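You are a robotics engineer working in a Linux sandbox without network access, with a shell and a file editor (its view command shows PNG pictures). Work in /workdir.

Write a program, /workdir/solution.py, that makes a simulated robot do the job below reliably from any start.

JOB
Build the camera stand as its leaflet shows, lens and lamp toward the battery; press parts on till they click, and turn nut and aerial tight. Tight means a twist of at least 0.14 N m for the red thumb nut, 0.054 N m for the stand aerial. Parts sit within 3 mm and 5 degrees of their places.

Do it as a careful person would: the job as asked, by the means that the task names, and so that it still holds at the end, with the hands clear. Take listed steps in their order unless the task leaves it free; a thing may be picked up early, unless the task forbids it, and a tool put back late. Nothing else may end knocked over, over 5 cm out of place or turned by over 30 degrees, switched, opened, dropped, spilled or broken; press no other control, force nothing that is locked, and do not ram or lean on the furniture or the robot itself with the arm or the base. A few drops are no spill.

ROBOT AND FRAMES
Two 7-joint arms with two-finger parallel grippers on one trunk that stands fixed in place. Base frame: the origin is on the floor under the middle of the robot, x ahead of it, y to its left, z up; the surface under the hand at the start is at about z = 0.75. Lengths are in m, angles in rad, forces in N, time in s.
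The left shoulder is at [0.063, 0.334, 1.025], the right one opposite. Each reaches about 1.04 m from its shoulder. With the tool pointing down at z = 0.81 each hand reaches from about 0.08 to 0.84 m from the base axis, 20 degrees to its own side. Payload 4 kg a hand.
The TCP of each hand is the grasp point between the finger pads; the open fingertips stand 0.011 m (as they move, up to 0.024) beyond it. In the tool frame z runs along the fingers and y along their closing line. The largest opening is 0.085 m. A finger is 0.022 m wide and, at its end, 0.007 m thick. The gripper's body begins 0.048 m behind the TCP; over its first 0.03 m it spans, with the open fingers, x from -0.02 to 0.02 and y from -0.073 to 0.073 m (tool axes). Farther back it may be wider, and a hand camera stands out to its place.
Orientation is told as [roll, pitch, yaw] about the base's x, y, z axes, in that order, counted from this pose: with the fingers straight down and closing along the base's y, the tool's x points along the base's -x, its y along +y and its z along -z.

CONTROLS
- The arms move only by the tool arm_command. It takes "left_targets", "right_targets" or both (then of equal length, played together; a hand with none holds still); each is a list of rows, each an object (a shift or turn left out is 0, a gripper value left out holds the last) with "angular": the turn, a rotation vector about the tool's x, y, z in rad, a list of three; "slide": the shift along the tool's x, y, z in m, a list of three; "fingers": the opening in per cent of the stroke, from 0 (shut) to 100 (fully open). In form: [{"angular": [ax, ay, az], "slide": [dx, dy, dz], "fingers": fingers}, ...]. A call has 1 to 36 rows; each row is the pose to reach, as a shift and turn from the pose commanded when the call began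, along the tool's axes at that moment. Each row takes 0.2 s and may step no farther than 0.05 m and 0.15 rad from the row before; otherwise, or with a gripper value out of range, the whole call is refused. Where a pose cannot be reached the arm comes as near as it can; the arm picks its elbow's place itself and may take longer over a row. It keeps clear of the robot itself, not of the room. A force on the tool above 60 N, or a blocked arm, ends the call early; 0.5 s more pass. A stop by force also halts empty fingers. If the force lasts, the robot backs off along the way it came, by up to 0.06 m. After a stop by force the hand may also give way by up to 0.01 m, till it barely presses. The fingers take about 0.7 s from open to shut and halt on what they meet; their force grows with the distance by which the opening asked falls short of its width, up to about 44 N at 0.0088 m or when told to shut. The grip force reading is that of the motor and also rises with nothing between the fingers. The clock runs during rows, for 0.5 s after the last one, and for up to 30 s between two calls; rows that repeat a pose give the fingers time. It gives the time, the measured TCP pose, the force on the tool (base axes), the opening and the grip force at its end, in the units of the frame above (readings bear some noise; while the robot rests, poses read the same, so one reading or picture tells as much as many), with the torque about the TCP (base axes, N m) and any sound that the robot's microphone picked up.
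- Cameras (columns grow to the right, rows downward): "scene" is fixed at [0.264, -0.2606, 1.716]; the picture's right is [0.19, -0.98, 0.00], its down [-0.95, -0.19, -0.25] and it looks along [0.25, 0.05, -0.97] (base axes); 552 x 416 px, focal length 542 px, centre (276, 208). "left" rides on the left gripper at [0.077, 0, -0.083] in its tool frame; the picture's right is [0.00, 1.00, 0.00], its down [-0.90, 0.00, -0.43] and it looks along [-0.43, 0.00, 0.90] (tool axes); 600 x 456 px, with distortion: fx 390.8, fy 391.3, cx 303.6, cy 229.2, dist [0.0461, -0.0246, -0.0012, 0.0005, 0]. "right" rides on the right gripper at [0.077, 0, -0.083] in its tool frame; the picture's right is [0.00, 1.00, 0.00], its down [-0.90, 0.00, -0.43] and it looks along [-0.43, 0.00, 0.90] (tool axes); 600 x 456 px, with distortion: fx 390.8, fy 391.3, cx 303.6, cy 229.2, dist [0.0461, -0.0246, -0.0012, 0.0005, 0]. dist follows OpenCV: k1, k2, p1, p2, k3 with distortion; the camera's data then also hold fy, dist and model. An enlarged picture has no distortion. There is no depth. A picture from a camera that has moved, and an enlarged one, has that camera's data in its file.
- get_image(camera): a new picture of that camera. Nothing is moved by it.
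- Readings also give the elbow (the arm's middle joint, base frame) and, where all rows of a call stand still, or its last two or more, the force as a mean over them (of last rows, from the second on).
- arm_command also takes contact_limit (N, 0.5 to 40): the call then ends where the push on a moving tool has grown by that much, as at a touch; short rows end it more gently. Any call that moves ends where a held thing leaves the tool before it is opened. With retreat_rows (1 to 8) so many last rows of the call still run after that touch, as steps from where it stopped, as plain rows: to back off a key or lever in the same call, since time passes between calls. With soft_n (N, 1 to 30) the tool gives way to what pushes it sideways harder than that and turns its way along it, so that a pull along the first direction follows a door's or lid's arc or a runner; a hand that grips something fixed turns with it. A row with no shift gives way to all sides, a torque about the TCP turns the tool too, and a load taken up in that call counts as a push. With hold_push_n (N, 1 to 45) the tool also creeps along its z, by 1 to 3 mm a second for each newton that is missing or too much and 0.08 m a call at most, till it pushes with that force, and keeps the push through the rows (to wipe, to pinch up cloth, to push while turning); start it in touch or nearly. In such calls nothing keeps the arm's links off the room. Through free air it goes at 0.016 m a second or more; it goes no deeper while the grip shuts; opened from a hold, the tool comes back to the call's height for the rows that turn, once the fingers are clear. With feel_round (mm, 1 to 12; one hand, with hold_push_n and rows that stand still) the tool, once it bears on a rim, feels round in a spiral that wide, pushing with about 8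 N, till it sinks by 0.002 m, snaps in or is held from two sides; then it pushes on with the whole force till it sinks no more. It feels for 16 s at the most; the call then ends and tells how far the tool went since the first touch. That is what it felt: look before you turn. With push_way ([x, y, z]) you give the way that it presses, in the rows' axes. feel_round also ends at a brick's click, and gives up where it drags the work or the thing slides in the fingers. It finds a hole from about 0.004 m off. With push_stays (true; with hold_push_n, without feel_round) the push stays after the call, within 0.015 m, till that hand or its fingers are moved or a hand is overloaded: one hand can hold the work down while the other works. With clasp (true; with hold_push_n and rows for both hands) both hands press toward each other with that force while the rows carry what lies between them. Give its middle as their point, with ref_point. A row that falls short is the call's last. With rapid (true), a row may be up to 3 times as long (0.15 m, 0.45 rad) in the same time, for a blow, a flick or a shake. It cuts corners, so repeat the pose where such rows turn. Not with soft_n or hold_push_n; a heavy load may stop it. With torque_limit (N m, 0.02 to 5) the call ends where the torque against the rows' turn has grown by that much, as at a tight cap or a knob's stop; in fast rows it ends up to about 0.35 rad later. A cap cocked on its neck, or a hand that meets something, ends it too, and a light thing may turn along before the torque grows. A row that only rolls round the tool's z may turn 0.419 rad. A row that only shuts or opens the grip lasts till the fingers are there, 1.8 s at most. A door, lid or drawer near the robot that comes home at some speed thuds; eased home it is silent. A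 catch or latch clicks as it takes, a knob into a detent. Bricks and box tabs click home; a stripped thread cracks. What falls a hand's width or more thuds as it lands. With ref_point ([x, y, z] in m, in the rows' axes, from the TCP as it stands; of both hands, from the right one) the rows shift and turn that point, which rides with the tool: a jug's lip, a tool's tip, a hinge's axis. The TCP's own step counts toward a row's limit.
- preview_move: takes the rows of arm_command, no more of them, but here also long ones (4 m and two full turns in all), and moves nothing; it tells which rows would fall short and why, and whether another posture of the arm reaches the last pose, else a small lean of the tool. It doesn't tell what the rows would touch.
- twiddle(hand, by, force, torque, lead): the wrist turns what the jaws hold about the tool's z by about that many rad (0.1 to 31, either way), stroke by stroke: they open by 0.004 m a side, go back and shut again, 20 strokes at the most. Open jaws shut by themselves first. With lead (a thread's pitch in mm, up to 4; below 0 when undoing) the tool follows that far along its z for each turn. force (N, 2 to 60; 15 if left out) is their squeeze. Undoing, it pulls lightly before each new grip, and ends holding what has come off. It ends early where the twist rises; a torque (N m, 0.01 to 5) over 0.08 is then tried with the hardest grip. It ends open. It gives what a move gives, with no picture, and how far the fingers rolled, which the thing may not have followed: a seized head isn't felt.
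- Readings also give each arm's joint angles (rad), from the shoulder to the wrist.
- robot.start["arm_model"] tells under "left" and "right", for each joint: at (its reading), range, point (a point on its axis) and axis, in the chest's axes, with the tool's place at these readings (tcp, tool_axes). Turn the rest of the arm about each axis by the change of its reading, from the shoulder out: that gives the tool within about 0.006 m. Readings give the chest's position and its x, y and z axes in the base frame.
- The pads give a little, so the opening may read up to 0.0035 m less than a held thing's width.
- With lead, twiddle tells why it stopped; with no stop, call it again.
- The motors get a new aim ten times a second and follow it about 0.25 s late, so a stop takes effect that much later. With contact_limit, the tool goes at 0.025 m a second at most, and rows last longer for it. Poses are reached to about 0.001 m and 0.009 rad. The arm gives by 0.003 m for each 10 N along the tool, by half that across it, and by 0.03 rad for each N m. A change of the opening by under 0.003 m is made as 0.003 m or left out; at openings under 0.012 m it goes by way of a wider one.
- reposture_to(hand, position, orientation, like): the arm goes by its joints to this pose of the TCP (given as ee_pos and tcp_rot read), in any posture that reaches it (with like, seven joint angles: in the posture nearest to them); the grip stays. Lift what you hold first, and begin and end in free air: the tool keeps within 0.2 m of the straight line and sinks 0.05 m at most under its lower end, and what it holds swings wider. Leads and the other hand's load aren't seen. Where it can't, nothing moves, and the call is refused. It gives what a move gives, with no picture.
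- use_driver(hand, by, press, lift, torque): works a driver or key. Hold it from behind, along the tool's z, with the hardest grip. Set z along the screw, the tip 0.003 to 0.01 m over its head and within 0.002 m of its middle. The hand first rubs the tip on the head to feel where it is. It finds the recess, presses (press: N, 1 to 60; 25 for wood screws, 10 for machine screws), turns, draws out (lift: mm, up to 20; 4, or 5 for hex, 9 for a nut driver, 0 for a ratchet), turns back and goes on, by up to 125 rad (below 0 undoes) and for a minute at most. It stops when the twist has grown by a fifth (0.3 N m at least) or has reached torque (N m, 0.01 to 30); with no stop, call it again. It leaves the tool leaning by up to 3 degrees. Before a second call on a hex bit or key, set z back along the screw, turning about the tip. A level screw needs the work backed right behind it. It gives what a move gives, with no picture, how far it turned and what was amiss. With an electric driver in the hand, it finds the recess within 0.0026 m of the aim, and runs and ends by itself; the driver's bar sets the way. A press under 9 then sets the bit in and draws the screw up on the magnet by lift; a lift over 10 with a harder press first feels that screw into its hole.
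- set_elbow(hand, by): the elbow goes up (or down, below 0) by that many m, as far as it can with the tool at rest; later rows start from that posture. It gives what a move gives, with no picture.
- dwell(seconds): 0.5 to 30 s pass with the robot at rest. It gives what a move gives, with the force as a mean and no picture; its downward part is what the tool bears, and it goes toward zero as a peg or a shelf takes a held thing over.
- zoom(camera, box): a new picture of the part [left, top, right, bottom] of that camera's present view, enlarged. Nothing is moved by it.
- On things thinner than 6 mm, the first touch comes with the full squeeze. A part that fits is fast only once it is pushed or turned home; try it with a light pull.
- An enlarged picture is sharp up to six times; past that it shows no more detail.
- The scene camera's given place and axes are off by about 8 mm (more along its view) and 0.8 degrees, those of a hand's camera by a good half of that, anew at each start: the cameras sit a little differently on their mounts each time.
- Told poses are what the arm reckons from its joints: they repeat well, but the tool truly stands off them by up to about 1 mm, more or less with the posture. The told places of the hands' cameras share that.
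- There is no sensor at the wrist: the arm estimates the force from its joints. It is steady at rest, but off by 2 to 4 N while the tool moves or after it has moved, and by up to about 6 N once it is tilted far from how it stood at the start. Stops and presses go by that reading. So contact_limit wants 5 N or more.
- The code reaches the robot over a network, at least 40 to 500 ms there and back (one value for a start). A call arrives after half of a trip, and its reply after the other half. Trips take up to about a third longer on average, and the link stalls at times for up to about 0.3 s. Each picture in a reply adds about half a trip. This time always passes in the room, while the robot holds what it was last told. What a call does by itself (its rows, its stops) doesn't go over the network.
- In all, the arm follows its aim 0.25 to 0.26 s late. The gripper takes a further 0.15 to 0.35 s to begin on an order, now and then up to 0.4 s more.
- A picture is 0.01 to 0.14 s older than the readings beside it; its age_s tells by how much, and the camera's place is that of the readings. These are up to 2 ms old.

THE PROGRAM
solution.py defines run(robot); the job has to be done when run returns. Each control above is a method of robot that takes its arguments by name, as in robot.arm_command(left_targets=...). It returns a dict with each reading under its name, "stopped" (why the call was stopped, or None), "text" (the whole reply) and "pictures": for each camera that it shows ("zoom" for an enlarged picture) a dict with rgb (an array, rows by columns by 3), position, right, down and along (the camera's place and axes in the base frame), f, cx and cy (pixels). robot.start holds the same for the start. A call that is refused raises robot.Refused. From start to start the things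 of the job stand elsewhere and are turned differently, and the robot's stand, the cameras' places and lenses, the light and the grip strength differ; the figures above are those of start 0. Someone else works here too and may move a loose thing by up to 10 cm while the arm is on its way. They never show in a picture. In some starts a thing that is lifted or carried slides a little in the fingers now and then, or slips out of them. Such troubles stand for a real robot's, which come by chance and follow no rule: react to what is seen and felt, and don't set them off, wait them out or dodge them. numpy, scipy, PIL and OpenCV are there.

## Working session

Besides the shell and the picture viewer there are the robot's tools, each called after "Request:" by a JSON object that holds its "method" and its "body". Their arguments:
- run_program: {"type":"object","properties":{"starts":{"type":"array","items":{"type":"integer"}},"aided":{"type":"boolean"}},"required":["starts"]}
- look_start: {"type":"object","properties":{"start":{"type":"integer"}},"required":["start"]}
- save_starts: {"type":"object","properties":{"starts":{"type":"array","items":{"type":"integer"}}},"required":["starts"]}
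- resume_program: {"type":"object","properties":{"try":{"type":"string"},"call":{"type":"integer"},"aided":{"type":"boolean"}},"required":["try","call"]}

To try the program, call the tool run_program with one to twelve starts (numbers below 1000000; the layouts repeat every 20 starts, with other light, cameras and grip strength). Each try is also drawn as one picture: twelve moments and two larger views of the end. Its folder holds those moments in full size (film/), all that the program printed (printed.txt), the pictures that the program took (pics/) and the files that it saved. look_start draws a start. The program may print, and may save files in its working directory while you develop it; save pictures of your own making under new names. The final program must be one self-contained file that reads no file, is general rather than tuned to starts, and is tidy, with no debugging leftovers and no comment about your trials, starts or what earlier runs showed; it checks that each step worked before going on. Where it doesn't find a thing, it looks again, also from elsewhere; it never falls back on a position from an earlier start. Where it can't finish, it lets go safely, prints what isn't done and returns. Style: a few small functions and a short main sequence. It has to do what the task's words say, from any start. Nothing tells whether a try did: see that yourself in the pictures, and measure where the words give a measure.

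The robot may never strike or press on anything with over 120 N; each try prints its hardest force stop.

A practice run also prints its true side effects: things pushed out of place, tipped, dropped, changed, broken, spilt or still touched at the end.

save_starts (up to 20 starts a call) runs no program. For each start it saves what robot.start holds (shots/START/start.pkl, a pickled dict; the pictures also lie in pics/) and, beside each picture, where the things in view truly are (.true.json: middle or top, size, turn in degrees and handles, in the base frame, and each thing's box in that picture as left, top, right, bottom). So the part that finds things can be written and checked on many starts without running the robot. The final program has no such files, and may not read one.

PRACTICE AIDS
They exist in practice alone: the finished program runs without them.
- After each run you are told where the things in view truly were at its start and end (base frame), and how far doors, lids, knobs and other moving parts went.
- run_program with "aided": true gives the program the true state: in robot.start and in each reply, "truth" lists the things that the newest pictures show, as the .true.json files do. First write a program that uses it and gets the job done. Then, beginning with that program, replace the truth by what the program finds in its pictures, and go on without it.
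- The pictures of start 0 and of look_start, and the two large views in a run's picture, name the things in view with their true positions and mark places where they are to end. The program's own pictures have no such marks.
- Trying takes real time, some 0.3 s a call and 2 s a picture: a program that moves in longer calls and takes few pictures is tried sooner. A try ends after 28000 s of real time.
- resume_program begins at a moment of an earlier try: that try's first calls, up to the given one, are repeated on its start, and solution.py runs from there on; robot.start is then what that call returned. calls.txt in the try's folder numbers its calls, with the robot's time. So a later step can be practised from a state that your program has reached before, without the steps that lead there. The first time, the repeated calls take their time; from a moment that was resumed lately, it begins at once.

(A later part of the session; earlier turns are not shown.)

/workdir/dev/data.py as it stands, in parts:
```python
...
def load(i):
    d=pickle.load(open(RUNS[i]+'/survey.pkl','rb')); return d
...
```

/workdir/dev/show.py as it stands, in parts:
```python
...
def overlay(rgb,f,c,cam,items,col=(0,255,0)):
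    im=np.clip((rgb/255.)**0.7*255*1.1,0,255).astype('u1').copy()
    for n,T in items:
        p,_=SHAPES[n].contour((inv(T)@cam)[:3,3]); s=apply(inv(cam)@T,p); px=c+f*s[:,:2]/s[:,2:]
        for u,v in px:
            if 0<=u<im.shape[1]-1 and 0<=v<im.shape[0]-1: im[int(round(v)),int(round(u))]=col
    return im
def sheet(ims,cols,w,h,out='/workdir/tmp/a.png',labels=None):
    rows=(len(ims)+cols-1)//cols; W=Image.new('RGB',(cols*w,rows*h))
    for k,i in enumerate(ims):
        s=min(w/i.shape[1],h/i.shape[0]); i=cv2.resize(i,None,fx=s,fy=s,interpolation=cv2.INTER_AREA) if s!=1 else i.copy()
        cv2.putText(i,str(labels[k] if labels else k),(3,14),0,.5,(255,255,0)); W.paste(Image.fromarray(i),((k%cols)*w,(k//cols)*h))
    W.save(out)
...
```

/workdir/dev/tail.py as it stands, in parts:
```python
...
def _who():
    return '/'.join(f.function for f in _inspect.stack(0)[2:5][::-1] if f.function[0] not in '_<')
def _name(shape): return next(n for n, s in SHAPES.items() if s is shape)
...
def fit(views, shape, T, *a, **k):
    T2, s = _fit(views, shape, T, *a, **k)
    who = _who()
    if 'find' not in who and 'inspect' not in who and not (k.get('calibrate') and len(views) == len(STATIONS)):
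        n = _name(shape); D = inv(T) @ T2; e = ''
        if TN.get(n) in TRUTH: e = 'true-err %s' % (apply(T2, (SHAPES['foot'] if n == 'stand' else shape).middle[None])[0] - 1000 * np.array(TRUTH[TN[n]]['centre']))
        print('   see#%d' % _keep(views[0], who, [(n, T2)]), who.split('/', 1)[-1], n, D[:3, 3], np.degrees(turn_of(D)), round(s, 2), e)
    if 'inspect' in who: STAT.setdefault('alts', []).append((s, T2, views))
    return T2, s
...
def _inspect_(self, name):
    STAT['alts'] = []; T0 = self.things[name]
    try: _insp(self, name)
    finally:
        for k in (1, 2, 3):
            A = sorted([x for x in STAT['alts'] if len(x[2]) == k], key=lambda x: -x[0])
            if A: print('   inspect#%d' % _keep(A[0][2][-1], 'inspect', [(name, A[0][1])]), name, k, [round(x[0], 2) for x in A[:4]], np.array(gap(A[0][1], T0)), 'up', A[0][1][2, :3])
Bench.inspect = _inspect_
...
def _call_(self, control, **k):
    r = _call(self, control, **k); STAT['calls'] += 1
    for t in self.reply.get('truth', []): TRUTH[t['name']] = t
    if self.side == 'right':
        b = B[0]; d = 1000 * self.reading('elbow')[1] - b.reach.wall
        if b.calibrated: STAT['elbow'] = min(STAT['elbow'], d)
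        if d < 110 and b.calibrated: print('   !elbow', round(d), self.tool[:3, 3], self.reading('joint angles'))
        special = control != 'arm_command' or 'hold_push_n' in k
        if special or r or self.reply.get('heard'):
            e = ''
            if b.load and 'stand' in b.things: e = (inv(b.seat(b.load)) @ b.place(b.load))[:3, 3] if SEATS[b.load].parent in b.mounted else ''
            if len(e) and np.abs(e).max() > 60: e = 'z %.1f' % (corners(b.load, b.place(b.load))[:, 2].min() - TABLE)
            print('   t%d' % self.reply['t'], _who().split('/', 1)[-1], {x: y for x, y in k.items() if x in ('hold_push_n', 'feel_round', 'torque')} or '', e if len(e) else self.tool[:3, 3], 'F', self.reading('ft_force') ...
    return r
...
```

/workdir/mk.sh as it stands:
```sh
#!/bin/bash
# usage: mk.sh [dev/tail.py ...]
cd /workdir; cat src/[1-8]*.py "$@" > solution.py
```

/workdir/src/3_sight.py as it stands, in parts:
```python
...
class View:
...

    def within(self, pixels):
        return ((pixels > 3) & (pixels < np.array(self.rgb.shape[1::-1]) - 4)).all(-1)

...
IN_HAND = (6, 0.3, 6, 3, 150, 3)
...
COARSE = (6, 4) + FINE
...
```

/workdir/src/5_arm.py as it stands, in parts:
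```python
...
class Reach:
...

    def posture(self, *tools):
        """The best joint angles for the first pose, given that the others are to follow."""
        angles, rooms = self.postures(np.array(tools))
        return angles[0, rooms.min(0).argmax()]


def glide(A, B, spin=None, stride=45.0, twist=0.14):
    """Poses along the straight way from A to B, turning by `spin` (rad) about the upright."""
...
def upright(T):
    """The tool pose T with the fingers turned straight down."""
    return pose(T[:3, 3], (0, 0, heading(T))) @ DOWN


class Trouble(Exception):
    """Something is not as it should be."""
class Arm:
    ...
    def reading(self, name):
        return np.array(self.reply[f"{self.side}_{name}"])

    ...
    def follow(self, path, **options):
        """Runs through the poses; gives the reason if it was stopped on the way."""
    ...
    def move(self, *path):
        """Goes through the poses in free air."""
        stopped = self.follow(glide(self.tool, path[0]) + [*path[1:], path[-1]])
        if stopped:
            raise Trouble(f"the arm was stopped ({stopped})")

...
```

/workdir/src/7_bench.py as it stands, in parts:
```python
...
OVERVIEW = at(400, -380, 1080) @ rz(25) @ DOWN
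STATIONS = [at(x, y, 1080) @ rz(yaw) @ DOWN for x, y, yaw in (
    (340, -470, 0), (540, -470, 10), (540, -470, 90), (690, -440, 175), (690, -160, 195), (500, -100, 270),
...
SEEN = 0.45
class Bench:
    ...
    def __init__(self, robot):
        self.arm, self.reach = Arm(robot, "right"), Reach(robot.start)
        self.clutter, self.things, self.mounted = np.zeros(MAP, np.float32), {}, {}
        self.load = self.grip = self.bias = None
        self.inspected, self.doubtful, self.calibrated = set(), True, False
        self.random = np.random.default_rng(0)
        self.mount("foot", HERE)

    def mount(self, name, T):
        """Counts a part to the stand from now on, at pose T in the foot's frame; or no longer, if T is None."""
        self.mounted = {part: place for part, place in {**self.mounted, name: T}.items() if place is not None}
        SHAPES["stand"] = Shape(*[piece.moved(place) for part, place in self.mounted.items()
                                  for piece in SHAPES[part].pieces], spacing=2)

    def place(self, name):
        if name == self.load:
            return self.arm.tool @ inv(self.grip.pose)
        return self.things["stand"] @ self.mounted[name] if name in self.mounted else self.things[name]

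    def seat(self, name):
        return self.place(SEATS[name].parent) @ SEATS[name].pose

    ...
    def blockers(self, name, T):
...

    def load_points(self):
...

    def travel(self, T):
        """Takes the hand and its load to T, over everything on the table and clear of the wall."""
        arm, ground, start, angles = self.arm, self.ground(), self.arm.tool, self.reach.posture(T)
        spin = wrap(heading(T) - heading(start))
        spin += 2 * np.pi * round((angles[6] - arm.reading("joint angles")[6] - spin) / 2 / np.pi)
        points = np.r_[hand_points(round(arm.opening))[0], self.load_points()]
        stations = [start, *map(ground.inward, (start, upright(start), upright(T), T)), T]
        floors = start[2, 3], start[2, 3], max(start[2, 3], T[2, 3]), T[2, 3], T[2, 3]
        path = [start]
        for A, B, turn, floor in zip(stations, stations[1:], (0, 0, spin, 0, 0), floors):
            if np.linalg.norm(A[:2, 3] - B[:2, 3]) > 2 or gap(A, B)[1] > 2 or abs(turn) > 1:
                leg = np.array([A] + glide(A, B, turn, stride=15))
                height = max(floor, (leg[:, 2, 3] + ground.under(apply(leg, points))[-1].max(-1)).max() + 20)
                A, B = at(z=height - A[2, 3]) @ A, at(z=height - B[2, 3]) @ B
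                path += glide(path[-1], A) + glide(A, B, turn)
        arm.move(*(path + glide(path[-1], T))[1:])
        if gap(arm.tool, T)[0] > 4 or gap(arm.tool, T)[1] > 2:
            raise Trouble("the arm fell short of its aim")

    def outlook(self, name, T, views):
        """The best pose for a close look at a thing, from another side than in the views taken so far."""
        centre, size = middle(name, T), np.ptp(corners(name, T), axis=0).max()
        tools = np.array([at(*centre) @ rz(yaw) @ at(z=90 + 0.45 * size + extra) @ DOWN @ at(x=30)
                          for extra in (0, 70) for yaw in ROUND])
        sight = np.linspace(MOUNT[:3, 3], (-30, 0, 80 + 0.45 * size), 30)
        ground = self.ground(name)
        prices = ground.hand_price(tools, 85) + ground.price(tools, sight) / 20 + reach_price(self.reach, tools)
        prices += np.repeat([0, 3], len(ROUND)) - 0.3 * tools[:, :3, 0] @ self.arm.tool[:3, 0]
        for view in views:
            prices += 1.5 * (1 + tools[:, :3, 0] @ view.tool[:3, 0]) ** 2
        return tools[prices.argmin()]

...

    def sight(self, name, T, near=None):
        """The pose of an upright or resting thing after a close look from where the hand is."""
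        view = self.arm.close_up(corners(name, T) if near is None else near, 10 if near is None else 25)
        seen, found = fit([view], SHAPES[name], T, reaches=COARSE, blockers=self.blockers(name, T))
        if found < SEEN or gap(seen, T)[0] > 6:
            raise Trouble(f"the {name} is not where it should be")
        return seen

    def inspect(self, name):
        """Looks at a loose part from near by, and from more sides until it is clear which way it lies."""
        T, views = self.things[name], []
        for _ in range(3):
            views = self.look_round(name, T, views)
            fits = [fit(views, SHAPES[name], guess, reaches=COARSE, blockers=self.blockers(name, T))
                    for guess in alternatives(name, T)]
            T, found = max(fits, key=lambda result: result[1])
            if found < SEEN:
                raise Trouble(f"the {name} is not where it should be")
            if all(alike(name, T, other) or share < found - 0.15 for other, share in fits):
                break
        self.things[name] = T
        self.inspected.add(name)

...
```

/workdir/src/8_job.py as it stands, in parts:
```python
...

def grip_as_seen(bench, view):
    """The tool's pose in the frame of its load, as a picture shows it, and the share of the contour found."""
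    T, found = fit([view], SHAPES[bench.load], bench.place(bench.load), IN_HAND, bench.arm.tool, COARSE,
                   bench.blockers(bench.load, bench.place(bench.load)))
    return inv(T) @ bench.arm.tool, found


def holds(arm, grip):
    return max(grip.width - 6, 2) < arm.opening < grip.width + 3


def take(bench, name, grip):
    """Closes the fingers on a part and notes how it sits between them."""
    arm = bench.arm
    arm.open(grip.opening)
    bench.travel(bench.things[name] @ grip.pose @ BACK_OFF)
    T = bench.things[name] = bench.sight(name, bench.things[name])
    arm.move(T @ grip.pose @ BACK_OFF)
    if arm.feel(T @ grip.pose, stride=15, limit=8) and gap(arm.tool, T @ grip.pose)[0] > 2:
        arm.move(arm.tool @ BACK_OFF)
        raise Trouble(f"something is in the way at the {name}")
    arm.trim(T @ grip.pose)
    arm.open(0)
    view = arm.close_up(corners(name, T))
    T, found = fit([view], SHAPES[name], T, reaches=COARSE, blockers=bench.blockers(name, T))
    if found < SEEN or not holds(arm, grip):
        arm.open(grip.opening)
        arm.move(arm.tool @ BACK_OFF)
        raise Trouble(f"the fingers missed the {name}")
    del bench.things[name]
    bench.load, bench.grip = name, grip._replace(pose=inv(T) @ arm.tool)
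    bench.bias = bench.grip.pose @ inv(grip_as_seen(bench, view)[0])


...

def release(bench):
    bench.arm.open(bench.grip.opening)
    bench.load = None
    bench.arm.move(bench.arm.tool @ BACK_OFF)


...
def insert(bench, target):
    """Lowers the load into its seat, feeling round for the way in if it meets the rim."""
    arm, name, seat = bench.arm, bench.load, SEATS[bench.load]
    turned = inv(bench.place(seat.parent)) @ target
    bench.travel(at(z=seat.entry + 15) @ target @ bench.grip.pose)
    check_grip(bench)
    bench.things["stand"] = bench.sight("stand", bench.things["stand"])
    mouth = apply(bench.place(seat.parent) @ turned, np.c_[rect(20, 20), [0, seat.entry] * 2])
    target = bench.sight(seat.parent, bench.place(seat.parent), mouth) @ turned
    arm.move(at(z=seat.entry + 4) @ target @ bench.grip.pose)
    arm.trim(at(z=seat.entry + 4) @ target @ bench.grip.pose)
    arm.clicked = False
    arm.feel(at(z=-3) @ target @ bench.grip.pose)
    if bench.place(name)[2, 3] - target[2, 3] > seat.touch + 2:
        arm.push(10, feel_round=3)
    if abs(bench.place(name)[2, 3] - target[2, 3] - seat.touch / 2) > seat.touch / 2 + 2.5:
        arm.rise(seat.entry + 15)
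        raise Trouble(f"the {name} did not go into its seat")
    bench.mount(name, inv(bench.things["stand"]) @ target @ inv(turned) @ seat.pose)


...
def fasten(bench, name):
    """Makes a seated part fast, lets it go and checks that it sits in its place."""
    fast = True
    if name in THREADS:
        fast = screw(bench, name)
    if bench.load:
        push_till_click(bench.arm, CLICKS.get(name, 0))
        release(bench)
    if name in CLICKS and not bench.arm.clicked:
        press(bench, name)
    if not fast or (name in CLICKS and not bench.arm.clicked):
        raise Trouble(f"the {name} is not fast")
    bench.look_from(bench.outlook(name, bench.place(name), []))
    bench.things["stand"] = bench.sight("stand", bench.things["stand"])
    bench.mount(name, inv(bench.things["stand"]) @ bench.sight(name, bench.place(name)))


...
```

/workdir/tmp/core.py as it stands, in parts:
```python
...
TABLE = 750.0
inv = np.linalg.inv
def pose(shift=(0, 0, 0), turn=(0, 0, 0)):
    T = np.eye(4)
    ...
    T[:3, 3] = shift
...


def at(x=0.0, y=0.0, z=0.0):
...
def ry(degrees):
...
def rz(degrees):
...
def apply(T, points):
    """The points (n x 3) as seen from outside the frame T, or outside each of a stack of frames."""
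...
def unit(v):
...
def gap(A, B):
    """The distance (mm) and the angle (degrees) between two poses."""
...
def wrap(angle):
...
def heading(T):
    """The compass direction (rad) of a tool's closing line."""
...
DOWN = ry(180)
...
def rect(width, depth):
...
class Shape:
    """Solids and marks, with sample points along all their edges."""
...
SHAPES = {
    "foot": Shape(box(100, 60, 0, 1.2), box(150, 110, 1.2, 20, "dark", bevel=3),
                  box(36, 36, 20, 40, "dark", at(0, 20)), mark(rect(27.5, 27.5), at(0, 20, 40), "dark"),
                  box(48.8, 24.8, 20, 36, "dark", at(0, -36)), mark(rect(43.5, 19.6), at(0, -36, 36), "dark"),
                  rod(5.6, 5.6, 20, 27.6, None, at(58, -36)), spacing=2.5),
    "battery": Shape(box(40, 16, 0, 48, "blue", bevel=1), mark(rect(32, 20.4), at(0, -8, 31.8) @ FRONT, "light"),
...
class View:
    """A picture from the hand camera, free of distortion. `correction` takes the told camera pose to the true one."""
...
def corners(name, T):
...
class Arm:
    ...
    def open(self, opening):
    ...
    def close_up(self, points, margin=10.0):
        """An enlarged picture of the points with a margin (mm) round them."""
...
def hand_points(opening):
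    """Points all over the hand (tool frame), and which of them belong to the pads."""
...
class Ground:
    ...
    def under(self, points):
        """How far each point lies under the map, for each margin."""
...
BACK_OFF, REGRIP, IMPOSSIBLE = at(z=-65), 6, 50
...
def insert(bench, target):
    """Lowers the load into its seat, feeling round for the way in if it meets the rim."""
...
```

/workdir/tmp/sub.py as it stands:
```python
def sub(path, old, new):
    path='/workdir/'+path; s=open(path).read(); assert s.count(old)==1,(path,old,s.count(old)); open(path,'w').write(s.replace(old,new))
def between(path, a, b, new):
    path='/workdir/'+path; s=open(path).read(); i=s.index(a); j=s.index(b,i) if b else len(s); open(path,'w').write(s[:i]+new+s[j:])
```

```bash
cd /workdir && python3 - <<'E'
import sys; sys.path.insert(0,'tmp')
from sub import *
sub('src/5_arm.py','''    def posture(self''','''    def drawn_in(self, T):
        """The pose, drawn toward the shoulder if the arm would have to stretch out for it."""
        line = T[:3, 3] - self.hand * T[:3, 2] - self.shoulder
        most = np.sqrt(max((self.upper + self.fore - 12) ** 2 - line[2] ** 2, 0))
        return at(*unit(line[:2]) * min(0, most - np.linalg.norm(line[:2]))) @ T

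    def posture(self''')
sub('src/5_arm.py','''        stopped = self.follow(glide(self.tool, path[0]) + [*path[1:], path[-1]])
''','''        stopped = self.follow([T for A, B in zip([self.tool, *path], path) for T in glide(A, B)] + [path[-1]])
''')
between('src/7_bench.py','''    def travel(''','''    def outlook(''','''    def travel(self, T):
        """Takes the hand and its load to T, over everything on the table and clear of the wall."""
        arm, ground, start = self.arm, self.ground(), self.arm.tool
        spin = wrap(heading(T) - heading(start))
        spin += 2 * np.pi * round((self.reach.posture(T)[6] - arm.reading("joint angles")[6] - spin) / 2 / np.pi)
        stations, way = [start, *map(ground.inward, (start, upright(start), upright(T), T)), T], [start]
        for A, B, turn in zip(stations, stations[1:], (0, 0, spin, 0, 0)):
            way += glide(A, B, turn, stride=30, twist=0.135) if max(*gap(A, B), abs(turn)) > 1 else []
        points = apply(np.array(way), np.r_[hand_points(round(arm.opening))[0], self.load_points()])
        lifts = np.maximum(ground.under(points)[-1].max(-1) + 20, 0)
        if np.linalg.norm(T[:2, 3] - start[:2, 3]) > 80:
            tops = [corners(name, place)[:, 2].max() for name, place in self.things.items() if name != "stand"]
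            lifts = np.maximum(lifts, max(tops, default=TABLE) + 15 - points[..., 2].min(-1))
        heights = ndimage.maximum_filter1d(np.array(way)[:, 2, 3] + lifts, 5)
        arm.move(*[self.reach.drawn_in(at(z=height - A[2, 3]) @ A) for A, height in zip(way, heights)], T)
        if gap(arm.tool, T)[0] > 4 or gap(arm.tool, T)[1] > 2:
            raise Trouble("the arm fell short of its aim")

''')
between('src/7_bench.py','''STATIONS =''','''SEEN''','''STATIONS = [at(x, y, 1080 - 1.5 * lean) @ rz(yaw) @ ry(lean) @ DOWN for x, y, yaw, lean in (
    (340, -470, 0, 0), (540, -470, 10, 0), (540, -470, 90, 0), (670, -440, 175, 20), (670, -160, 195, 20),
    (500, -100, 270, 0), (450, -330, 190, 0), (520, -200, 90, 0), (380, -150, 50, 0), (480, -270, 25, 0))]
''')
E
./mk.sh dev/tail.py; python3 -c "import solution"
```

```text
(no output)
```

Request:
{"method": "run_program", "body": {"starts": [0], "aided": true}}

```text
start 0: the program ran to its end; ended at 817 s after 356 calls; force stops 0; side effects: cam bridge is still touched; picture: runs/030_start0/film.png
truly, at the start (base frame, m): stand foot middle [0.495, -0.308, 0.77], turned -96.0 degrees; stand bridge middle [0.641, -0.268, 0.759], turned -68.0 degrees; lamp filter middle [0.615, -0.075, 0.781], turned 0.0 degrees; stand battery middle [0.359, -0.415, 0.758], turned -142.0 degrees; stand aerial middle [0.555, -0.075, 0.791], turned -90.0 degrees; stand column middle [0.678, -0.412, 0.805], turned -85.0 degrees; red thumb nut middle [0.593, -0.142, 0.757], turned -15.0 degrees; stand camera middle [0.397, -0.103, 0.768], turned -34.0 degrees; stand lamp middle [0.541, -0.476, 0.766], turned -97.0 degrees; plug-in microphone middle [0.497, -0.174, 0.758], turned -171.0 degrees;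 thumb nut middle [0.46, 0.05, 0.757], turned -90.0 degrees; pack cover middle [0.48, 0.2, 0.754], turned -90.0 degrees; contact board middle [0.605, 0.05, 0.754], turned 0.0 degrees; pack base middle [0.565, 0.2, 0.8], turned -90.0 degrees; battery cell middle [0.69, 0.119, 0.786], turned -90.0 degrees; battery cell middle [0.69, 0.152, 0.786], turned -90.0 degrees
truly, at the end (base frame, m): stand foot middle [0.494, -0.307, 0.77], turned -97.0 degrees; stand bridge middle [0.401, -0.38, 1.064], turned -155.0 degrees; lamp filter middle [0.615, -0.075, 0.781], turned 0.0 degrees; stand battery middle [0.458, -0.303, 0.794], turned -97.0 degrees; stand aerial middle [0.452, -0.361, 0.808], turned 166.0 degrees; stand column middle [0.514, -0.31, 0.825], turned -6.0 degrees; red thumb nut middle [0.593, -0.142, 0.757], turned -15.0 degrees; stand camera middle [0.397, -0.103, 0.768], turned -34.0 degrees; stand lamp middle [0.541, -0.476, 0.766], turned -97.0 degrees; plug-in microphone middle [0.497, -0.174, 0.758], turned -171.0 degrees; cell spacer middle [0.605, 0.35, 0.755], turned 0.0 degrees; pack cover middle [0.48, 0.2, 0.754], turned -90.0 degrees; pack base middle [0.565, 0.2, 0.8], turned -90.0 degrees
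ght stand [0.3 0.4 0. ] [ 0. -0.  0.] 0.85 true-err [-0.1 -0.   0. ]
   see#92 insert/sight column [0. 0. 0.] [-0.  0.  0.] 0.0 true-err [ 0.1  0.5 -0.5]
bridge: the column is not where it should be
  survey t614 # [93] wall -690.0 missing [] moved {} off {'microphone': 4}
== bridge t614 MOUNT price 0.9 grip 30/48 *0 slant 0 0 [ 489.1 -262.3 1054.5] -> [ 513.9 -309.3  855. ]
   see#103 check_grip/grip_as_seen bridge [ 0.9  0.3 -1.2] [ 0.  -0.1  0.1] 0.89 true-err [-0.4  0.5 -0.3]
   see#104 insert/sight stand [0.1 0.1 0. ] [ 0. -0.  0.] 0.87 true-err [-0.3  0.2 -0. ]
   see#105 insert/sight column [ 0. -0.  0.] [ 0. -0. -0.] 0.0 true-err [-0.   0.7 -0.5]
bridge: the column is not where it should be
  survey t674 # [106] wall -690.0 missing [] moved {'rack': array([8.6, 0. ])} off {'microphone': 4}
== bridge t674 MOUNT price 0.9 grip 30/48 *0 slant 0 0 [ 487.2 -280.8 1054.3] -> [ 514.  -309.2  855. ]
   see#116 check_grip/grip_as_seen bridge [ 0.7  0.6 -1.2] [ 0.1 -0.1  0.2] 0.9 true-err [-0.2  0.4 -0.2]
   see#117 insert/sight stand [0.3 0.1 0. ] [ 0. -0. -0.] 0.86 true-err [-0.2  0.1  0. ]
   see#118 insert/sight column [-0.  0.  0.] [ 0. -0. -0.] 0.0 true-err [ 0.1  0.6 -0.5]
bridge: the column is not where it should be
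  survey t733 # [119] wall -690.0 missing [] moved {'rack': array([8.8, 0. ])} off {'microphone': 4}
== bridge t733 MOUNT price 0.9 grip 30/48 *0 slant 0 0 [ 490.1 -273.7 1054.9] -> [ 513.8 -309.3  855. ]
   see#129 check_grip/grip_as_seen bridge [ 0.6  0.3 -0.7] [ 0.  -0.2  0.1] 0.9 true-err [0.  0.8 0.1]
   see#130 insert/sight stand [-0.1  0.   0. ] [ 0. -0. -0.] 0.86 true-err [-0.4  0.3 -0. ]
   see#131 insert/sight column [-0.  0.  0.] [-0.  0. -0.] 0.0 true-err [-0.1  0.8 -0.5]
bridge: the column is not where it should be
  survey t792 # [132] wall -690.0 missing [] moved {} off {'microphone': 4}
== bridge t792 MOUNT price 0.9 grip 30/48 *0 slant 0 0 [ 488.3 -280.5 1055.2] -> [ 513.9 -309.2  855. ]
   see#142 check_grip/grip_as_seen bridge [ 0.9  0.6 -0.9] [0.1 0.1 0.2] 0.88 true-err [-0.1  0.7 -0.6]
   see#143 insert/sight stand [0.2 0.  0. ] [ 0. -0. -0.] 0.86 true-err [-0.3  0.1 -0. ]
   see#144 insert/sight column [0. 0. 0.] [ 0. -0. -0.] 0.0 true-err [-0.   0.6 -0.5]
bridge: the column is not where it should be
Not done: bridge, nut, camera, lamp, filter, microphone.
END t 816.8 elbow 170 calls 215 pics 145 real 949
   foot [0. 0. 0.] -0.0   battery [0.2 0.1 0. ] 0.1   aerial [-0.1 -0.1 -0. ] -0.0   column [ 0.2  0.4 -0. ] 0.7
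```

```bash
cd /workdir && head -90 runs/030_start0/printed.txt | cut -c1-200; cat > dev/v.py <<'E'
import sys; sys.path.insert(0,'/workdir/dev')
from show import *
import glob
def loadlog(run):
    d=pickle.load(open(glob.glob(f'/workdir/runs/{run}*')[0]+'/views.pkl','rb')); View.correction=d['corr']; return d['log']
def view(e):
    rgb=cv2.imdecode(e['png'],1); t=e['told']
    return View(dict(rgb=rgb,f=e['f'],cx=e['c'][0],cy=e['c'][1],position=t[:3,3]/1000,right=t[:3,0],down=t[:3,1],along=t[:3,2]),e['opening'])
def stand(e): SHAPES['stand']=Shape(*[p.moved(T) for n,T in e['mounted'].items() for p in SHAPES[n].pieces],spacing=2)
if __name__=='__main__':
    L=loadlog(sys.argv[1]); idx=list(eval(sys.argv[2])); cols=int(sys.argv[3]) if len(sys.argv)>3 else 3; w=int(sys.argv[4]) if len(sys.argv)>4 else 500
    ims=[]
    for i in idx:
        e=L[i]; stand(e); ims.append(overlay(cv2.imdecode(e['png'],1),e['f'],e['c'],e['told']@View.correction,e['items']))
    sheet(ims,cols,w,int(w*.76),labels=[f"{i} {L[i]['tag'].split('/')[-1]} {L[i]['items'][0][0] if L[i]['items'] else ''}" for i in idx])
E

```

```text
   see#0 calibrate stand [ 0.1 -0.1 -0. ] [ 0. -0.  0.] 0.6 true-err [-1.   0.6 -0. ]
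   see#1 calibrate stand [ 0. -0. -0.] [-0. -0.  0.] 0.85 true-err [-1.   0.6 -0. ]
  survey t64 # [2] wall -690.0 missing [] moved {} off {'microphone': 4}
   inspect#12 battery 1 [np.float32(0.96), np.float32(0.7), np.float32(0.35), np.float32(0.31)] [0.4 0.1] up [0. 1. 0.]
== battery t79 move price 13.8 grip 40/58 *0 slant 0 0 [ 372.8 -433.7  758. ] -> [ 388.  -580.8  758. ]
   see#13 take/sight battery [0.1 0.  0.1] [-0.  -0.1  0. ] 0.95 true-err [-1.1  0.3  0. ]
   see#14 carry/take battery [-0.2  0.  -0.1] [ 0.  -0.2  0. ] 0.96 true-err [-0.8  0.4  0. ]
   see#15 take/grip_as_seen battery [ 0.1  1.  -0.6] [ 0.7 -0.   0. ] 0.97 true-err [-0.4 -0.1  0.7]
   see#16 check_grip/grip_as_seen battery [-0.2  0.9 -0. ] [ 0.5 -0.  -0. ] 0.97 true-err [-0.1  0.3  0. ]
   t100 follow/rows  z -0.0 F [-1.   0.1  0.1] w 40.0  stopped in row 9 (right hand): the force on the tool changed by as much as was asked; the  
== battery t103 move price 6.4 grip 40/58 *0 slant -35 55 [ 388.  -580.8  758. ] -> [ 400. -560.  750.]
   see#17 take/sight battery [-1.4 -0.   0.2] [-0.  -0.2  0. ] 0.97 true-err [ 0.4  0.4 -0. ]
   see#18 carry/take battery [-0.2  0.  -0.6] [-0.   0.1 -0. ] 0.98 true-err [-0.7 -0.2 -0. ]
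   see#19 take/grip_as_seen battery [-0.   0.   0.3] [-0.2  0.  -0. ] 0.98 true-err [-0.6  0.1  0.1]
   see#20 check_grip/grip_as_seen battery [0.4 0.1 0.8] [-0.2 -0.   0.1] 1.0 true-err [-0.1  0.4 -0.1]
   t135 follow/rows  z -0.4 F [-2.1  2.5  1.7] w 40.0  stopped in row 9 (right hand): the force on the tool changed by as much as was asked; the  
== battery t138 MOUNT price 0.3 grip 40/58 *0 slant 0 0 [ 400. -560.  750.] -> [ 458.4 -303.5  770. ]
   see#21 take/sight battery [ 0.8  0.8 -0. ] [-0. -0.  0.] 1.0 true-err [ 0.1  0.3 -0. ]
   see#22 carry/take battery [ 0.3 -0.4  0. ] [-0. -0.  0.] 0.88 true-err [0.2 0.8 0. ]
   see#23 take/grip_as_seen battery [-0.   0.2  0.5] [-0.3 -0.   0. ] 0.93 true-err [0.3 1.1 0.5]
   see#24 check_grip/grip_as_seen battery [0.5 0.2 0.2] [-0. -0.  0.] 0.89 true-err [-0.  -0.3 -0.2]
   see#25 insert/sight stand [0.2 0.1 0. ] [-0.   0.   0.1] 0.93 true-err [-0.8  0.4 -0. ]
   see#26 insert/sight foot [ 0.  -0.1  0. ] [-0.  0.  0.] 0.96 true-err [-0.9  0.4 -0. ]
   t163 follow/rows  [ 0.1 -0.6  4.9] F [-0.1  0.8 -0.3] w 40.0  stopped in row 10 (right hand): the force on the tool changed by as much as was asked; the 
   t165 push/rows {'hold_push_n': 10} [-0.4 -0.2  3.5] F [-2.   0.6  9.5] w 40.0   
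   t167 push/rows {'hold_push_n': 16} [-0.1 -0.2 -0.1] F [-4.2  0.6 16.7] w 40.0   snap
   see#27 fasten/sight stand [-0.2 -0.1 -0. ] [ 0. -0. -0.] 0.9 true-err [-0.9  0.6 -0. ]
   see#28 fasten/sight battery [0.1 0.2 0. ] [-0.   0.   0.1] 1.0 true-err [-0.6  0.2 -0. ]
   inspect#29 aerial 1 [np.float32(0.73), np.float32(0.16), np.float32(0.01), 0.0] [ 0.5 10.6] up [ 0. -0.  1.]
== aerial t178 MOUNT price 0.6 grip 13/31 *0 slant 0 0 [554.8 -75.2 754. ] -> [ 452.2 -361.3  770. ]
   see#30 take/sight aerial [-0.3 -0.1  0. ] [0.  0.  5.6] 0.74 true-err [-0.2 -0.5  0.3]
   see#31 carry/take aerial [-0.2 -1.  -0. ] [ -0.    0.  -11.7] 0.64 true-err [ 0.7  0.2 -0.7]
   see#32 take/grip_as_seen aerial [ 3.  -3.6  2.1] [-1.  -0.9 -0. ] 0.72 true-err [4.3 1.2 1.5]
   see#33 check_grip/grip_as_seen aerial [-0.5  0.7  0.2] [ 0.4  0.1 -0. ] 0.77 true-err [-0.5 -0.4  0. ]
   SLID [-5.6 -0.3  1.8] [ 0.1 -1.8 -0. ]
   see#34 insert/sight stand [-0.  -0.1 -0. ] [-0.  0.  0.] 0.8 true-err [-0.9  0.6 -0. ]
   see#35 insert/sight foot [-0.1 -0.1 -0. ] [0. 0. 0.] 0.82 true-err [-1.   0.7 -0. ]
   t202 follow/rows  [-0.5  0.2  7.3] F [-1.3  1.1  0.3] w 12.2  stopped in row 5 (right hand): the force on the tool changed by as much as was asked; the  
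   t208 push/rows {'hold_push_n': 10, 'feel_round': 3} [-4.4 -1.6  1.1] F [-0.1 -0.6  1.3] w 12.2  stopped in row 8 (right hand): it sank and bears again, or is held from two sides; the com 
   t269 fasten/screw {'torque': 0.11} [ 3.4  2.7 -0.4] F [-0.4  0.6  0.5] w 19.1 15.01  
   t305 fasten/screw {'torque': 0.11} [-3.9 -1.3 -1.4] F [1.4 0.8 1.1] w 18.7 3.368 the twist at the wrist rose to the torque asked for 
   t317 fasten/screw {'torque': 0.11} [-4.3 -0.8 -1.3] F [-0.3  0.2  1. ] w 18.7 0.035 the twist at the wrist rose to the torque asked for 
   see#36 fasten/sight stand [-0.9 -0.6 -0. ] [ 0.  -0.  -0.5] 0.81 true-err [-0.4  0.5 -0. ]
   see#37 fasten/sight aerial [-0.  -0.1  0. ] [-0.  -0.  -0.1] 0.81 true-err [-0.9  1.1 -0.7]
   inspect#38 column 1 [np.float32(0.9), np.float32(0.5), np.float32(0.28), np.float32(0.16)] [0.9 1.6] up [0. 0. 1.]
== column t326 MOUNT price 0.0 grip 24/42 *0 slant 0 0 [ 677.3 -411.8  750. ] -> [ 513.4 -308.8  770. ]
   see#39 take/sight column [ 0.4  0.3 -0. ] [0.  0.  0.3] 0.88 true-err [-0.4  0.6 -0.5]
   see#40 carry/take column [ 0.5  0.1 -0. ] [-0.   0.  -2.2] 0.91 true-err [ 0.1  0.8 -0.5]
   see#41 take/grip_as_seen column [-0.1 -0.  -0.9] [-0.6  0.1 -0. ] 0.92 true-err [ 0.1  1.3 -1.4]
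   see#42 check_grip/grip_as_seen column [-0.2 -0.9 -1.8] [-1.7 -0.  -0. ] 0.95 true-err [-1.1  0.6 -1.8]
   SLID [0.9 0.2 0.8] [ 0.   1.1 -0. ]
   see#43 insert/sight stand [ 0.7  0.  -0. ] [-0.  0. -0.] 0.87 true-err [-0.5 -0.2 -0. ]
   see#44 insert/sight foot [0.1 0.1 0. ] [-0. -0.  0.] 0.82 true-err [-0.4 -0.3 -0. ]
   t345 follow/rows  [-0.1  0.8 16.7] F [ 0.5 -0.1  0.6] w 24.1  stopped in row 7 (right hand): the force on the tool changed by as much as was asked; the  
   t357 push/rows {'hold_push_n': 10, 'feel_round': 3} [0.3 0.5 0.5] F [0.4 1.7 0.5] w 24.1  stopped in row 8 (right hand): it sank and bears again, or is held from two sides; the com 
   t359 push/rows {'hold_push_n': 10} [0.  0.6 0.2] F [-1.7  1.2  8.2] w 24.1   
   t362 push/rows {'hold_push_n': 16} [ 0.6 -0.2 -1. ] F [-7.6 -0.3 17.6] w 24.1   snap
   see#45 fasten/sight stand [-0.1  0.  -0. ] [-0.  -0.   0.2] 0.85 true-err [-0.4 -0.1 -0. ]
   see#46 fasten/sight column [ 0.1  0.3 -0. ] [-0.  -0.   0.7] 0.94 true-err [-0.2  0.4 -0.5]
   inspect#47 bridge 1 [np.float32(0.89), np.float32(0.35), np.float32(0.34), np.float32(0.24)] [0.3 0. ] up [-0. -0.  1.]
== bridge t372 MOUNT price 1.4 grip 30/48 *0 slant 0 0 [ 640.8 -268.1  750. ] -> [ 513.8 -309.6  855. ]
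   see#48 take/sight bridge [-0.2  0.4 -0. ] [-0.  0. -0.] 0.8 true-err [-0.4 -0.4  0.3]
   see#49 carry/take bridge [ 0.   0.2 -0. ] [-0. -0.  0.] 0.85 true-err [-0.6 -0.5 -0.7]
   see#50 take/grip_as_seen bridge [ 0.7  0.  -0.8] [ 0.  -0.1  0. ] 0.85 true-err [-0.9  0.1 -1.5]
   see#51 check_grip/grip_as_seen bridge [ 0.4 -0.1 -0.3] [-0. -0. -0.] 0.92 true-err [-0.6  0.3 -0.1]
   see#52 insert/sight stand [-0.3  0.   0. ] [ 0.  -0.  -0.2] 0.86 true-err [-0.4  0.2 -0. ]
   see#53 insert/sight column [-0.  0.  0.] [0. 0. 0.] 0.0 true-err [-0.1  0.7 -0.5]
bridge: the column is not where it should be
  survey t437 # [54] wall -690.0 missing [] moved {} off {'microphone': 4}
== bridge t437 MOUNT price 0.9 grip 30/48 *0 slant 0 0 [ 489.8 -273.  1052.6] -> [ 513.8 -309.3  855. ]
   see#64 check_grip/grip_as_seen bridge [ 0.1  0.1 -0.1] [ 0.  -0.1 -0. ] 0.9 true-err [-0.7 -0.  -0.1]
   SLID [ 0.6  0.  -0.7] [0.  0.  0.1]
   see#65 insert/sight stand [0.2 0.  0. ] [ 0. -0. -0.] 0.86 true-err [-0.4 -0.   0. ]
   see#66 insert/sight column [-0.  0.  0.] [-0. -0.  0.] 0.0 true-err [-0.2  0.5 -0.5]
bridge: the column is not where it should be
  survey t496 # [67] wall -690.0 missing [] moved {} off {'microphone': 4}
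== bridge t496 MOUNT price 0.9 grip 30/48 *0 slant 0 0 [ 472.9 -280.1 1053.9] -> [ 514.  -309.4  855. ]
   see#77 check_grip/grip_as_seen bridge [ 0.7 -0.  -1.2] [ 0.  -0.   0.1] 0.89 true-err [-0.3  0.7  0.1]
   see#78 insert/sight stand [-0.1 -0.2  0. ] [ 0. -0.  0.] 0.9 true-err [-0.4  0.3 -0. ]
   see#79 insert/sight column [ 0. -0.  0.] [-0. -0. -0.] 0.0 true-err [-0.2  0.8 -0.5]
bridge: the column is not where it should be
  survey t555 # [80] wall -690.0 missing [] moved {} off {'microphone': 4}
== bridge t555 MOUNT price 0.9 grip 30/48 *0 slant 0 0 [ 489.7 -271.  1053.9] -> [ 513.8 -309.2  855. ]
   see#90 check_grip/grip_as_seen bridge [ 0.8  0.4 -0.8] [ 0.  -0.   0.1] 0.91 true-err [ 0.2  0.4 -0.5]
   see#91 insert/sight stand [0.3 0.4 0. ] [ 0. -0.  0.] 0.85 true-err [-0.1 -0.   0. ]
   see#92 insert/sight column [0. 0. 0.] [-0.  0.  0.] 0.0 true-err [ 0.1  0.5 -0.5]
bridge: the column is not where it should be
  survey t614 # [93] wall -690.0 missing [] moved {} off {'microphone': 4}
== bridge t614 MOUNT price 0.9 grip 30/48 *0 slant 0 0 [ 489.1 -262.3 1054.5] -> [ 513.9 -309.3  855. ]
   see#103 check_grip/grip_as_seen bridge [ 0.9  0.3 -1.2] [ 0.  -0.1  0.1] 0.89 true-err [-0.4  0.5 -0.3]
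```

```bash
cd /workdir && python3 dev/v.py 030 "[30,31,32,33,40,41,42,23,24,49,51,53]" 4 480
```

```text
(no output)
```

View /workdir/tmp/a.png

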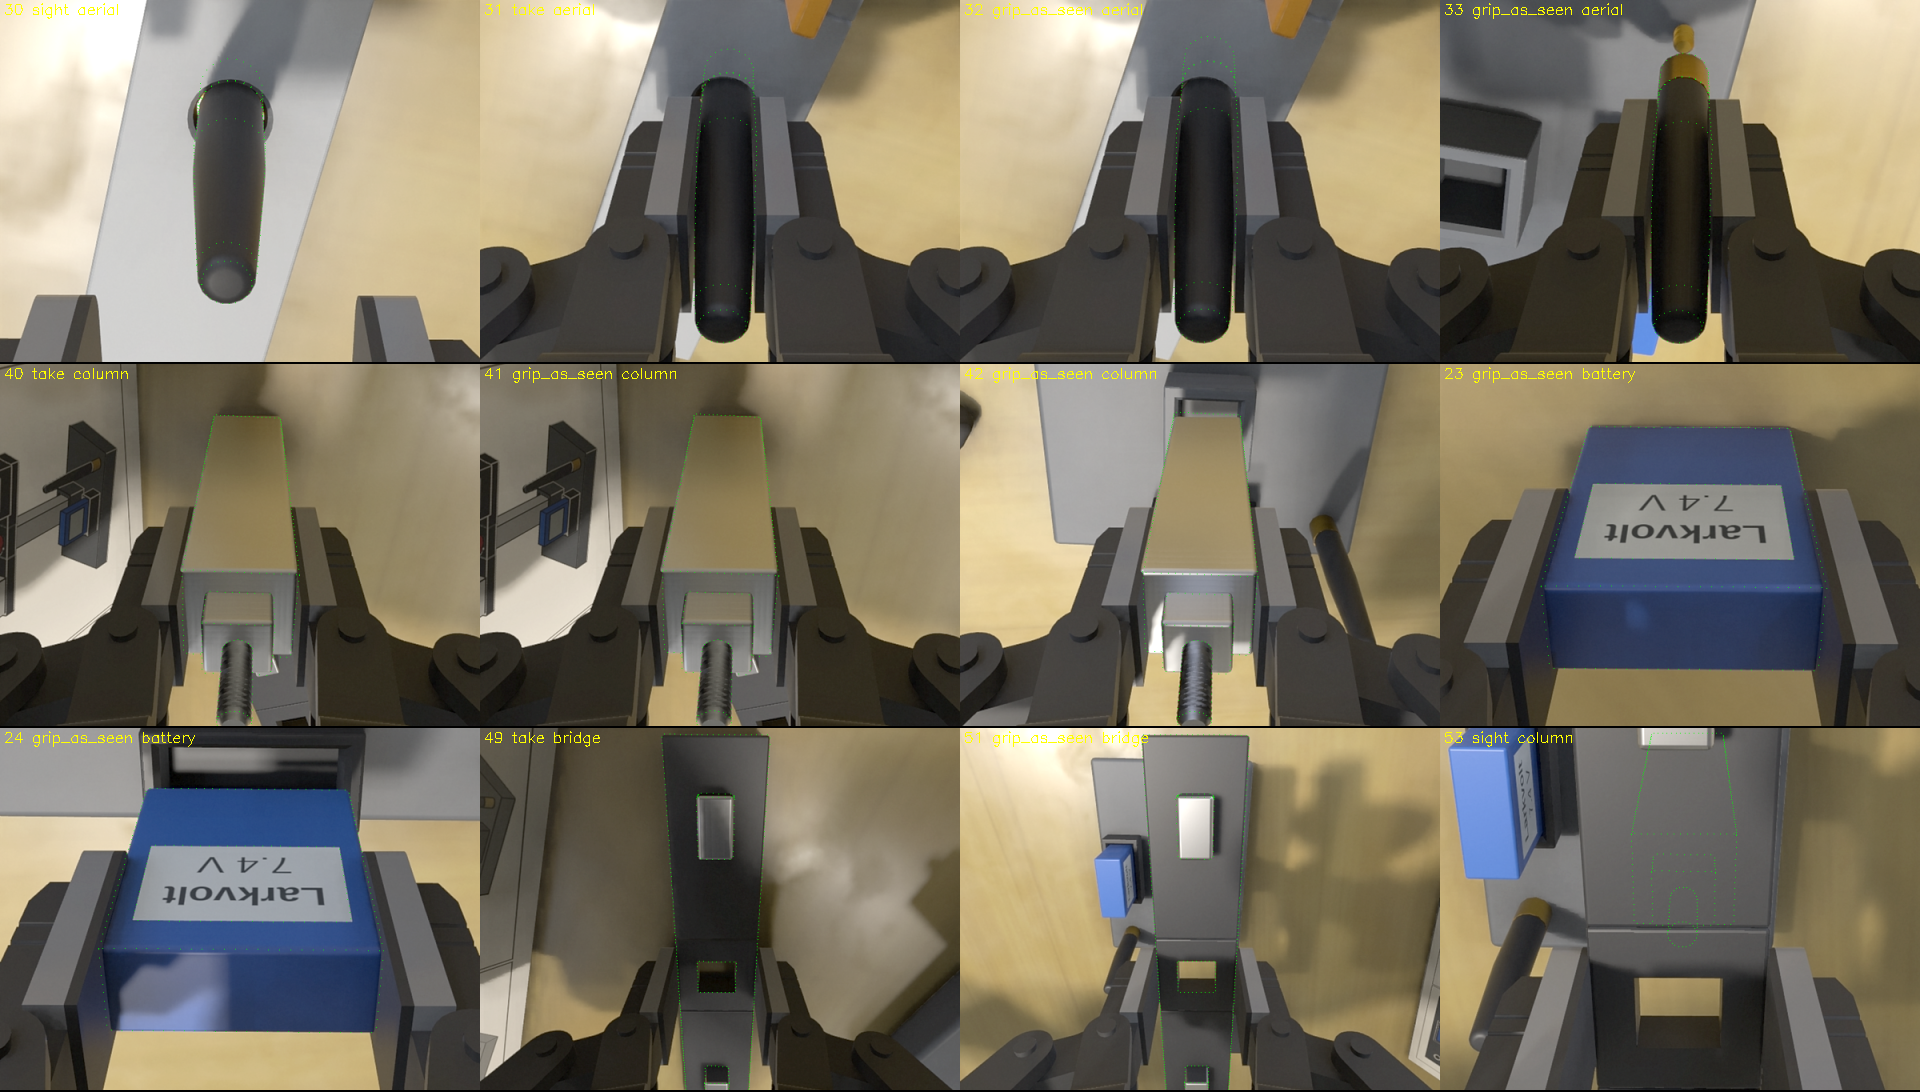

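```bash
cd /workdir && python3 - <<'E'
import sys; sys.path.insert(0,'tmp')
from sub import *
sub('src/3_sight.py','''    def within(self''','''    def apart(self, points, others):
        """How far (mm) the points seem to lie from the others at the most, across the line of sight."""
        seen, moved = apply(inv(self.camera), points), apply(inv(self.camera), others)
        return np.linalg.norm(np.cross(unit(seen), moved), axis=1).max()

    def within(self''')
between('src/8_job.py','def grip_as_seen','def holds','')
between('src/8_job.py','''    view = arm.close_up(corners(name, T))
    T, found''','def release','''    if not holds(arm, grip):
        arm.open(grip.opening)
        arm.move(arm.tool @ BACK_OFF)
        raise Trouble(f"the fingers missed the {name}")
    x, _, z = (inv(T @ grip.pose) @ arm.tool)[:3, 3]
    bench.load, bench.grip = name, grip._replace(pose=grip.pose @ at(x, 0, z))
    del bench.things[name]


def check_grip(bench):
    """Looks whether the load has slid in the fingers, and allows for that."""
    arm, name, T = bench.arm, bench.load, bench.place(bench.load)
    view = arm.close_up(corners(name, T))
    seen, found = fit([view], SHAPES[name], T, IN_HAND, arm.tool, COARSE)
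    if found < SEEN or not holds(arm, bench.grip):
        raise Trouble(f"the {name} is not in the fingers as it was")
    if view.apart(corners(name, T), corners(name, seen)) > 1.2:
        bench.grip = bench.grip._replace(pose=inv(seen) @ arm.tool)


''')
between('src/8_job.py','''    mouth = apply''','''    arm.move(at(z=seat.entry + 4)''','''    if seat.parent != "foot":
        bench.remeasure(seat.parent, apply(target, np.c_[rect(40, 40), [0, seat.entry] * 2]))
    target = bench.place(seat.parent) @ turned
''')
sub('src/8_job.py','''    bench.mount(name, inv(bench.things["stand"]) @ target @ inv(turned) @ seat.pose)
''','''    bench.mount(name, bench.mounted[seat.parent] @ seat.pose)
''')
sub('src/8_job.py','''    bench.mount(name, inv(bench.things["stand"]) @ bench.sight(name, bench.place(name)))
''','''    if not bench.remeasure(name, corners(name, bench.place(name))):
        raise Trouble(f"the {name} does not sit in its place")
''')
between('src/7_bench.py','''    def sight(''','''    def inspect(''','''    def glance(self, name, points):
        """The pose of a resting thing after a close look at the points from where the hand is, or None."""
        view, T = self.arm.close_up(points), self.place(name)
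        seen, found = fit([view], SHAPES[name], T, reaches=COARSE, blockers=self.blockers(name, T))
        return seen if found > SEEN and gap(seen, T)[0] < 6 else None

    def sight(self, name):
        """Makes sure that a thing on the table is where it was, and notes its exact pose."""
        T = self.glance(name, corners(name, self.things[name]))
        if T is None:
            raise Trouble(f"the {name} is not where it was")
        self.things[name] = T
        return T

    def remeasure(self, name, points):
        """Notes exactly how a mounted part sits, if it shows near the points."""
        T = self.glance(name, points)
        if T is not None:
            self.mount(name, inv(self.things["stand"]) @ T)
        return T is not None

''')
s=open('src/8_job.py').read()
s=s.replace('''bench.things["stand"] = bench.sight("stand", bench.things["stand"])''','''bench.sight("stand")''').replace('''T = bench.things[name] = bench.sight(name, bench.things[name])''','T = bench.sight(name)')
open('src/8_job.py','w').write(s)
sub('src/7_bench.py','self.load = self.grip = self.bias = None','self.load = self.grip = None')
sub('dev/tail.py','''round(s, 2), e)''','''round(float(s), 2), e, 'apart %.1f' % views[0].apart(corners(n, T), corners(n, T2)) if 'check_grip' in who else '')''')
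sub('dev/tail.py','''[round(x[0], 2) for''','''[round(float(x[0]), 2) for''')
sub('dev/tail.py','''_inspect.stack(0)[2:5][::-1] if f.function[0] not in '_<')''','''_inspect.stack(0)[2:7][::-1] if f.function[0] not in '_<' and f.function not in ('glance', 'rows', 'follow', 'carry', 'try_step', 'do_step', 'run'))''')
s=open('dev/tail.py').read().replace("who.split('/', 1)[-1]","who").replace("_who().split('/', 1)[-1]","_who()").replace("(r or '')[:90]","(r or '').replace('stopped in row','row').replace('the force on the tool changed by as much as was asked; the','touch')[:70].replace(' (right hand)','')"); open('dev/tail.py','w').write(s)
E
./mk.sh dev/tail.py; python3 -c "import solution"
```

```text
(no output)
```

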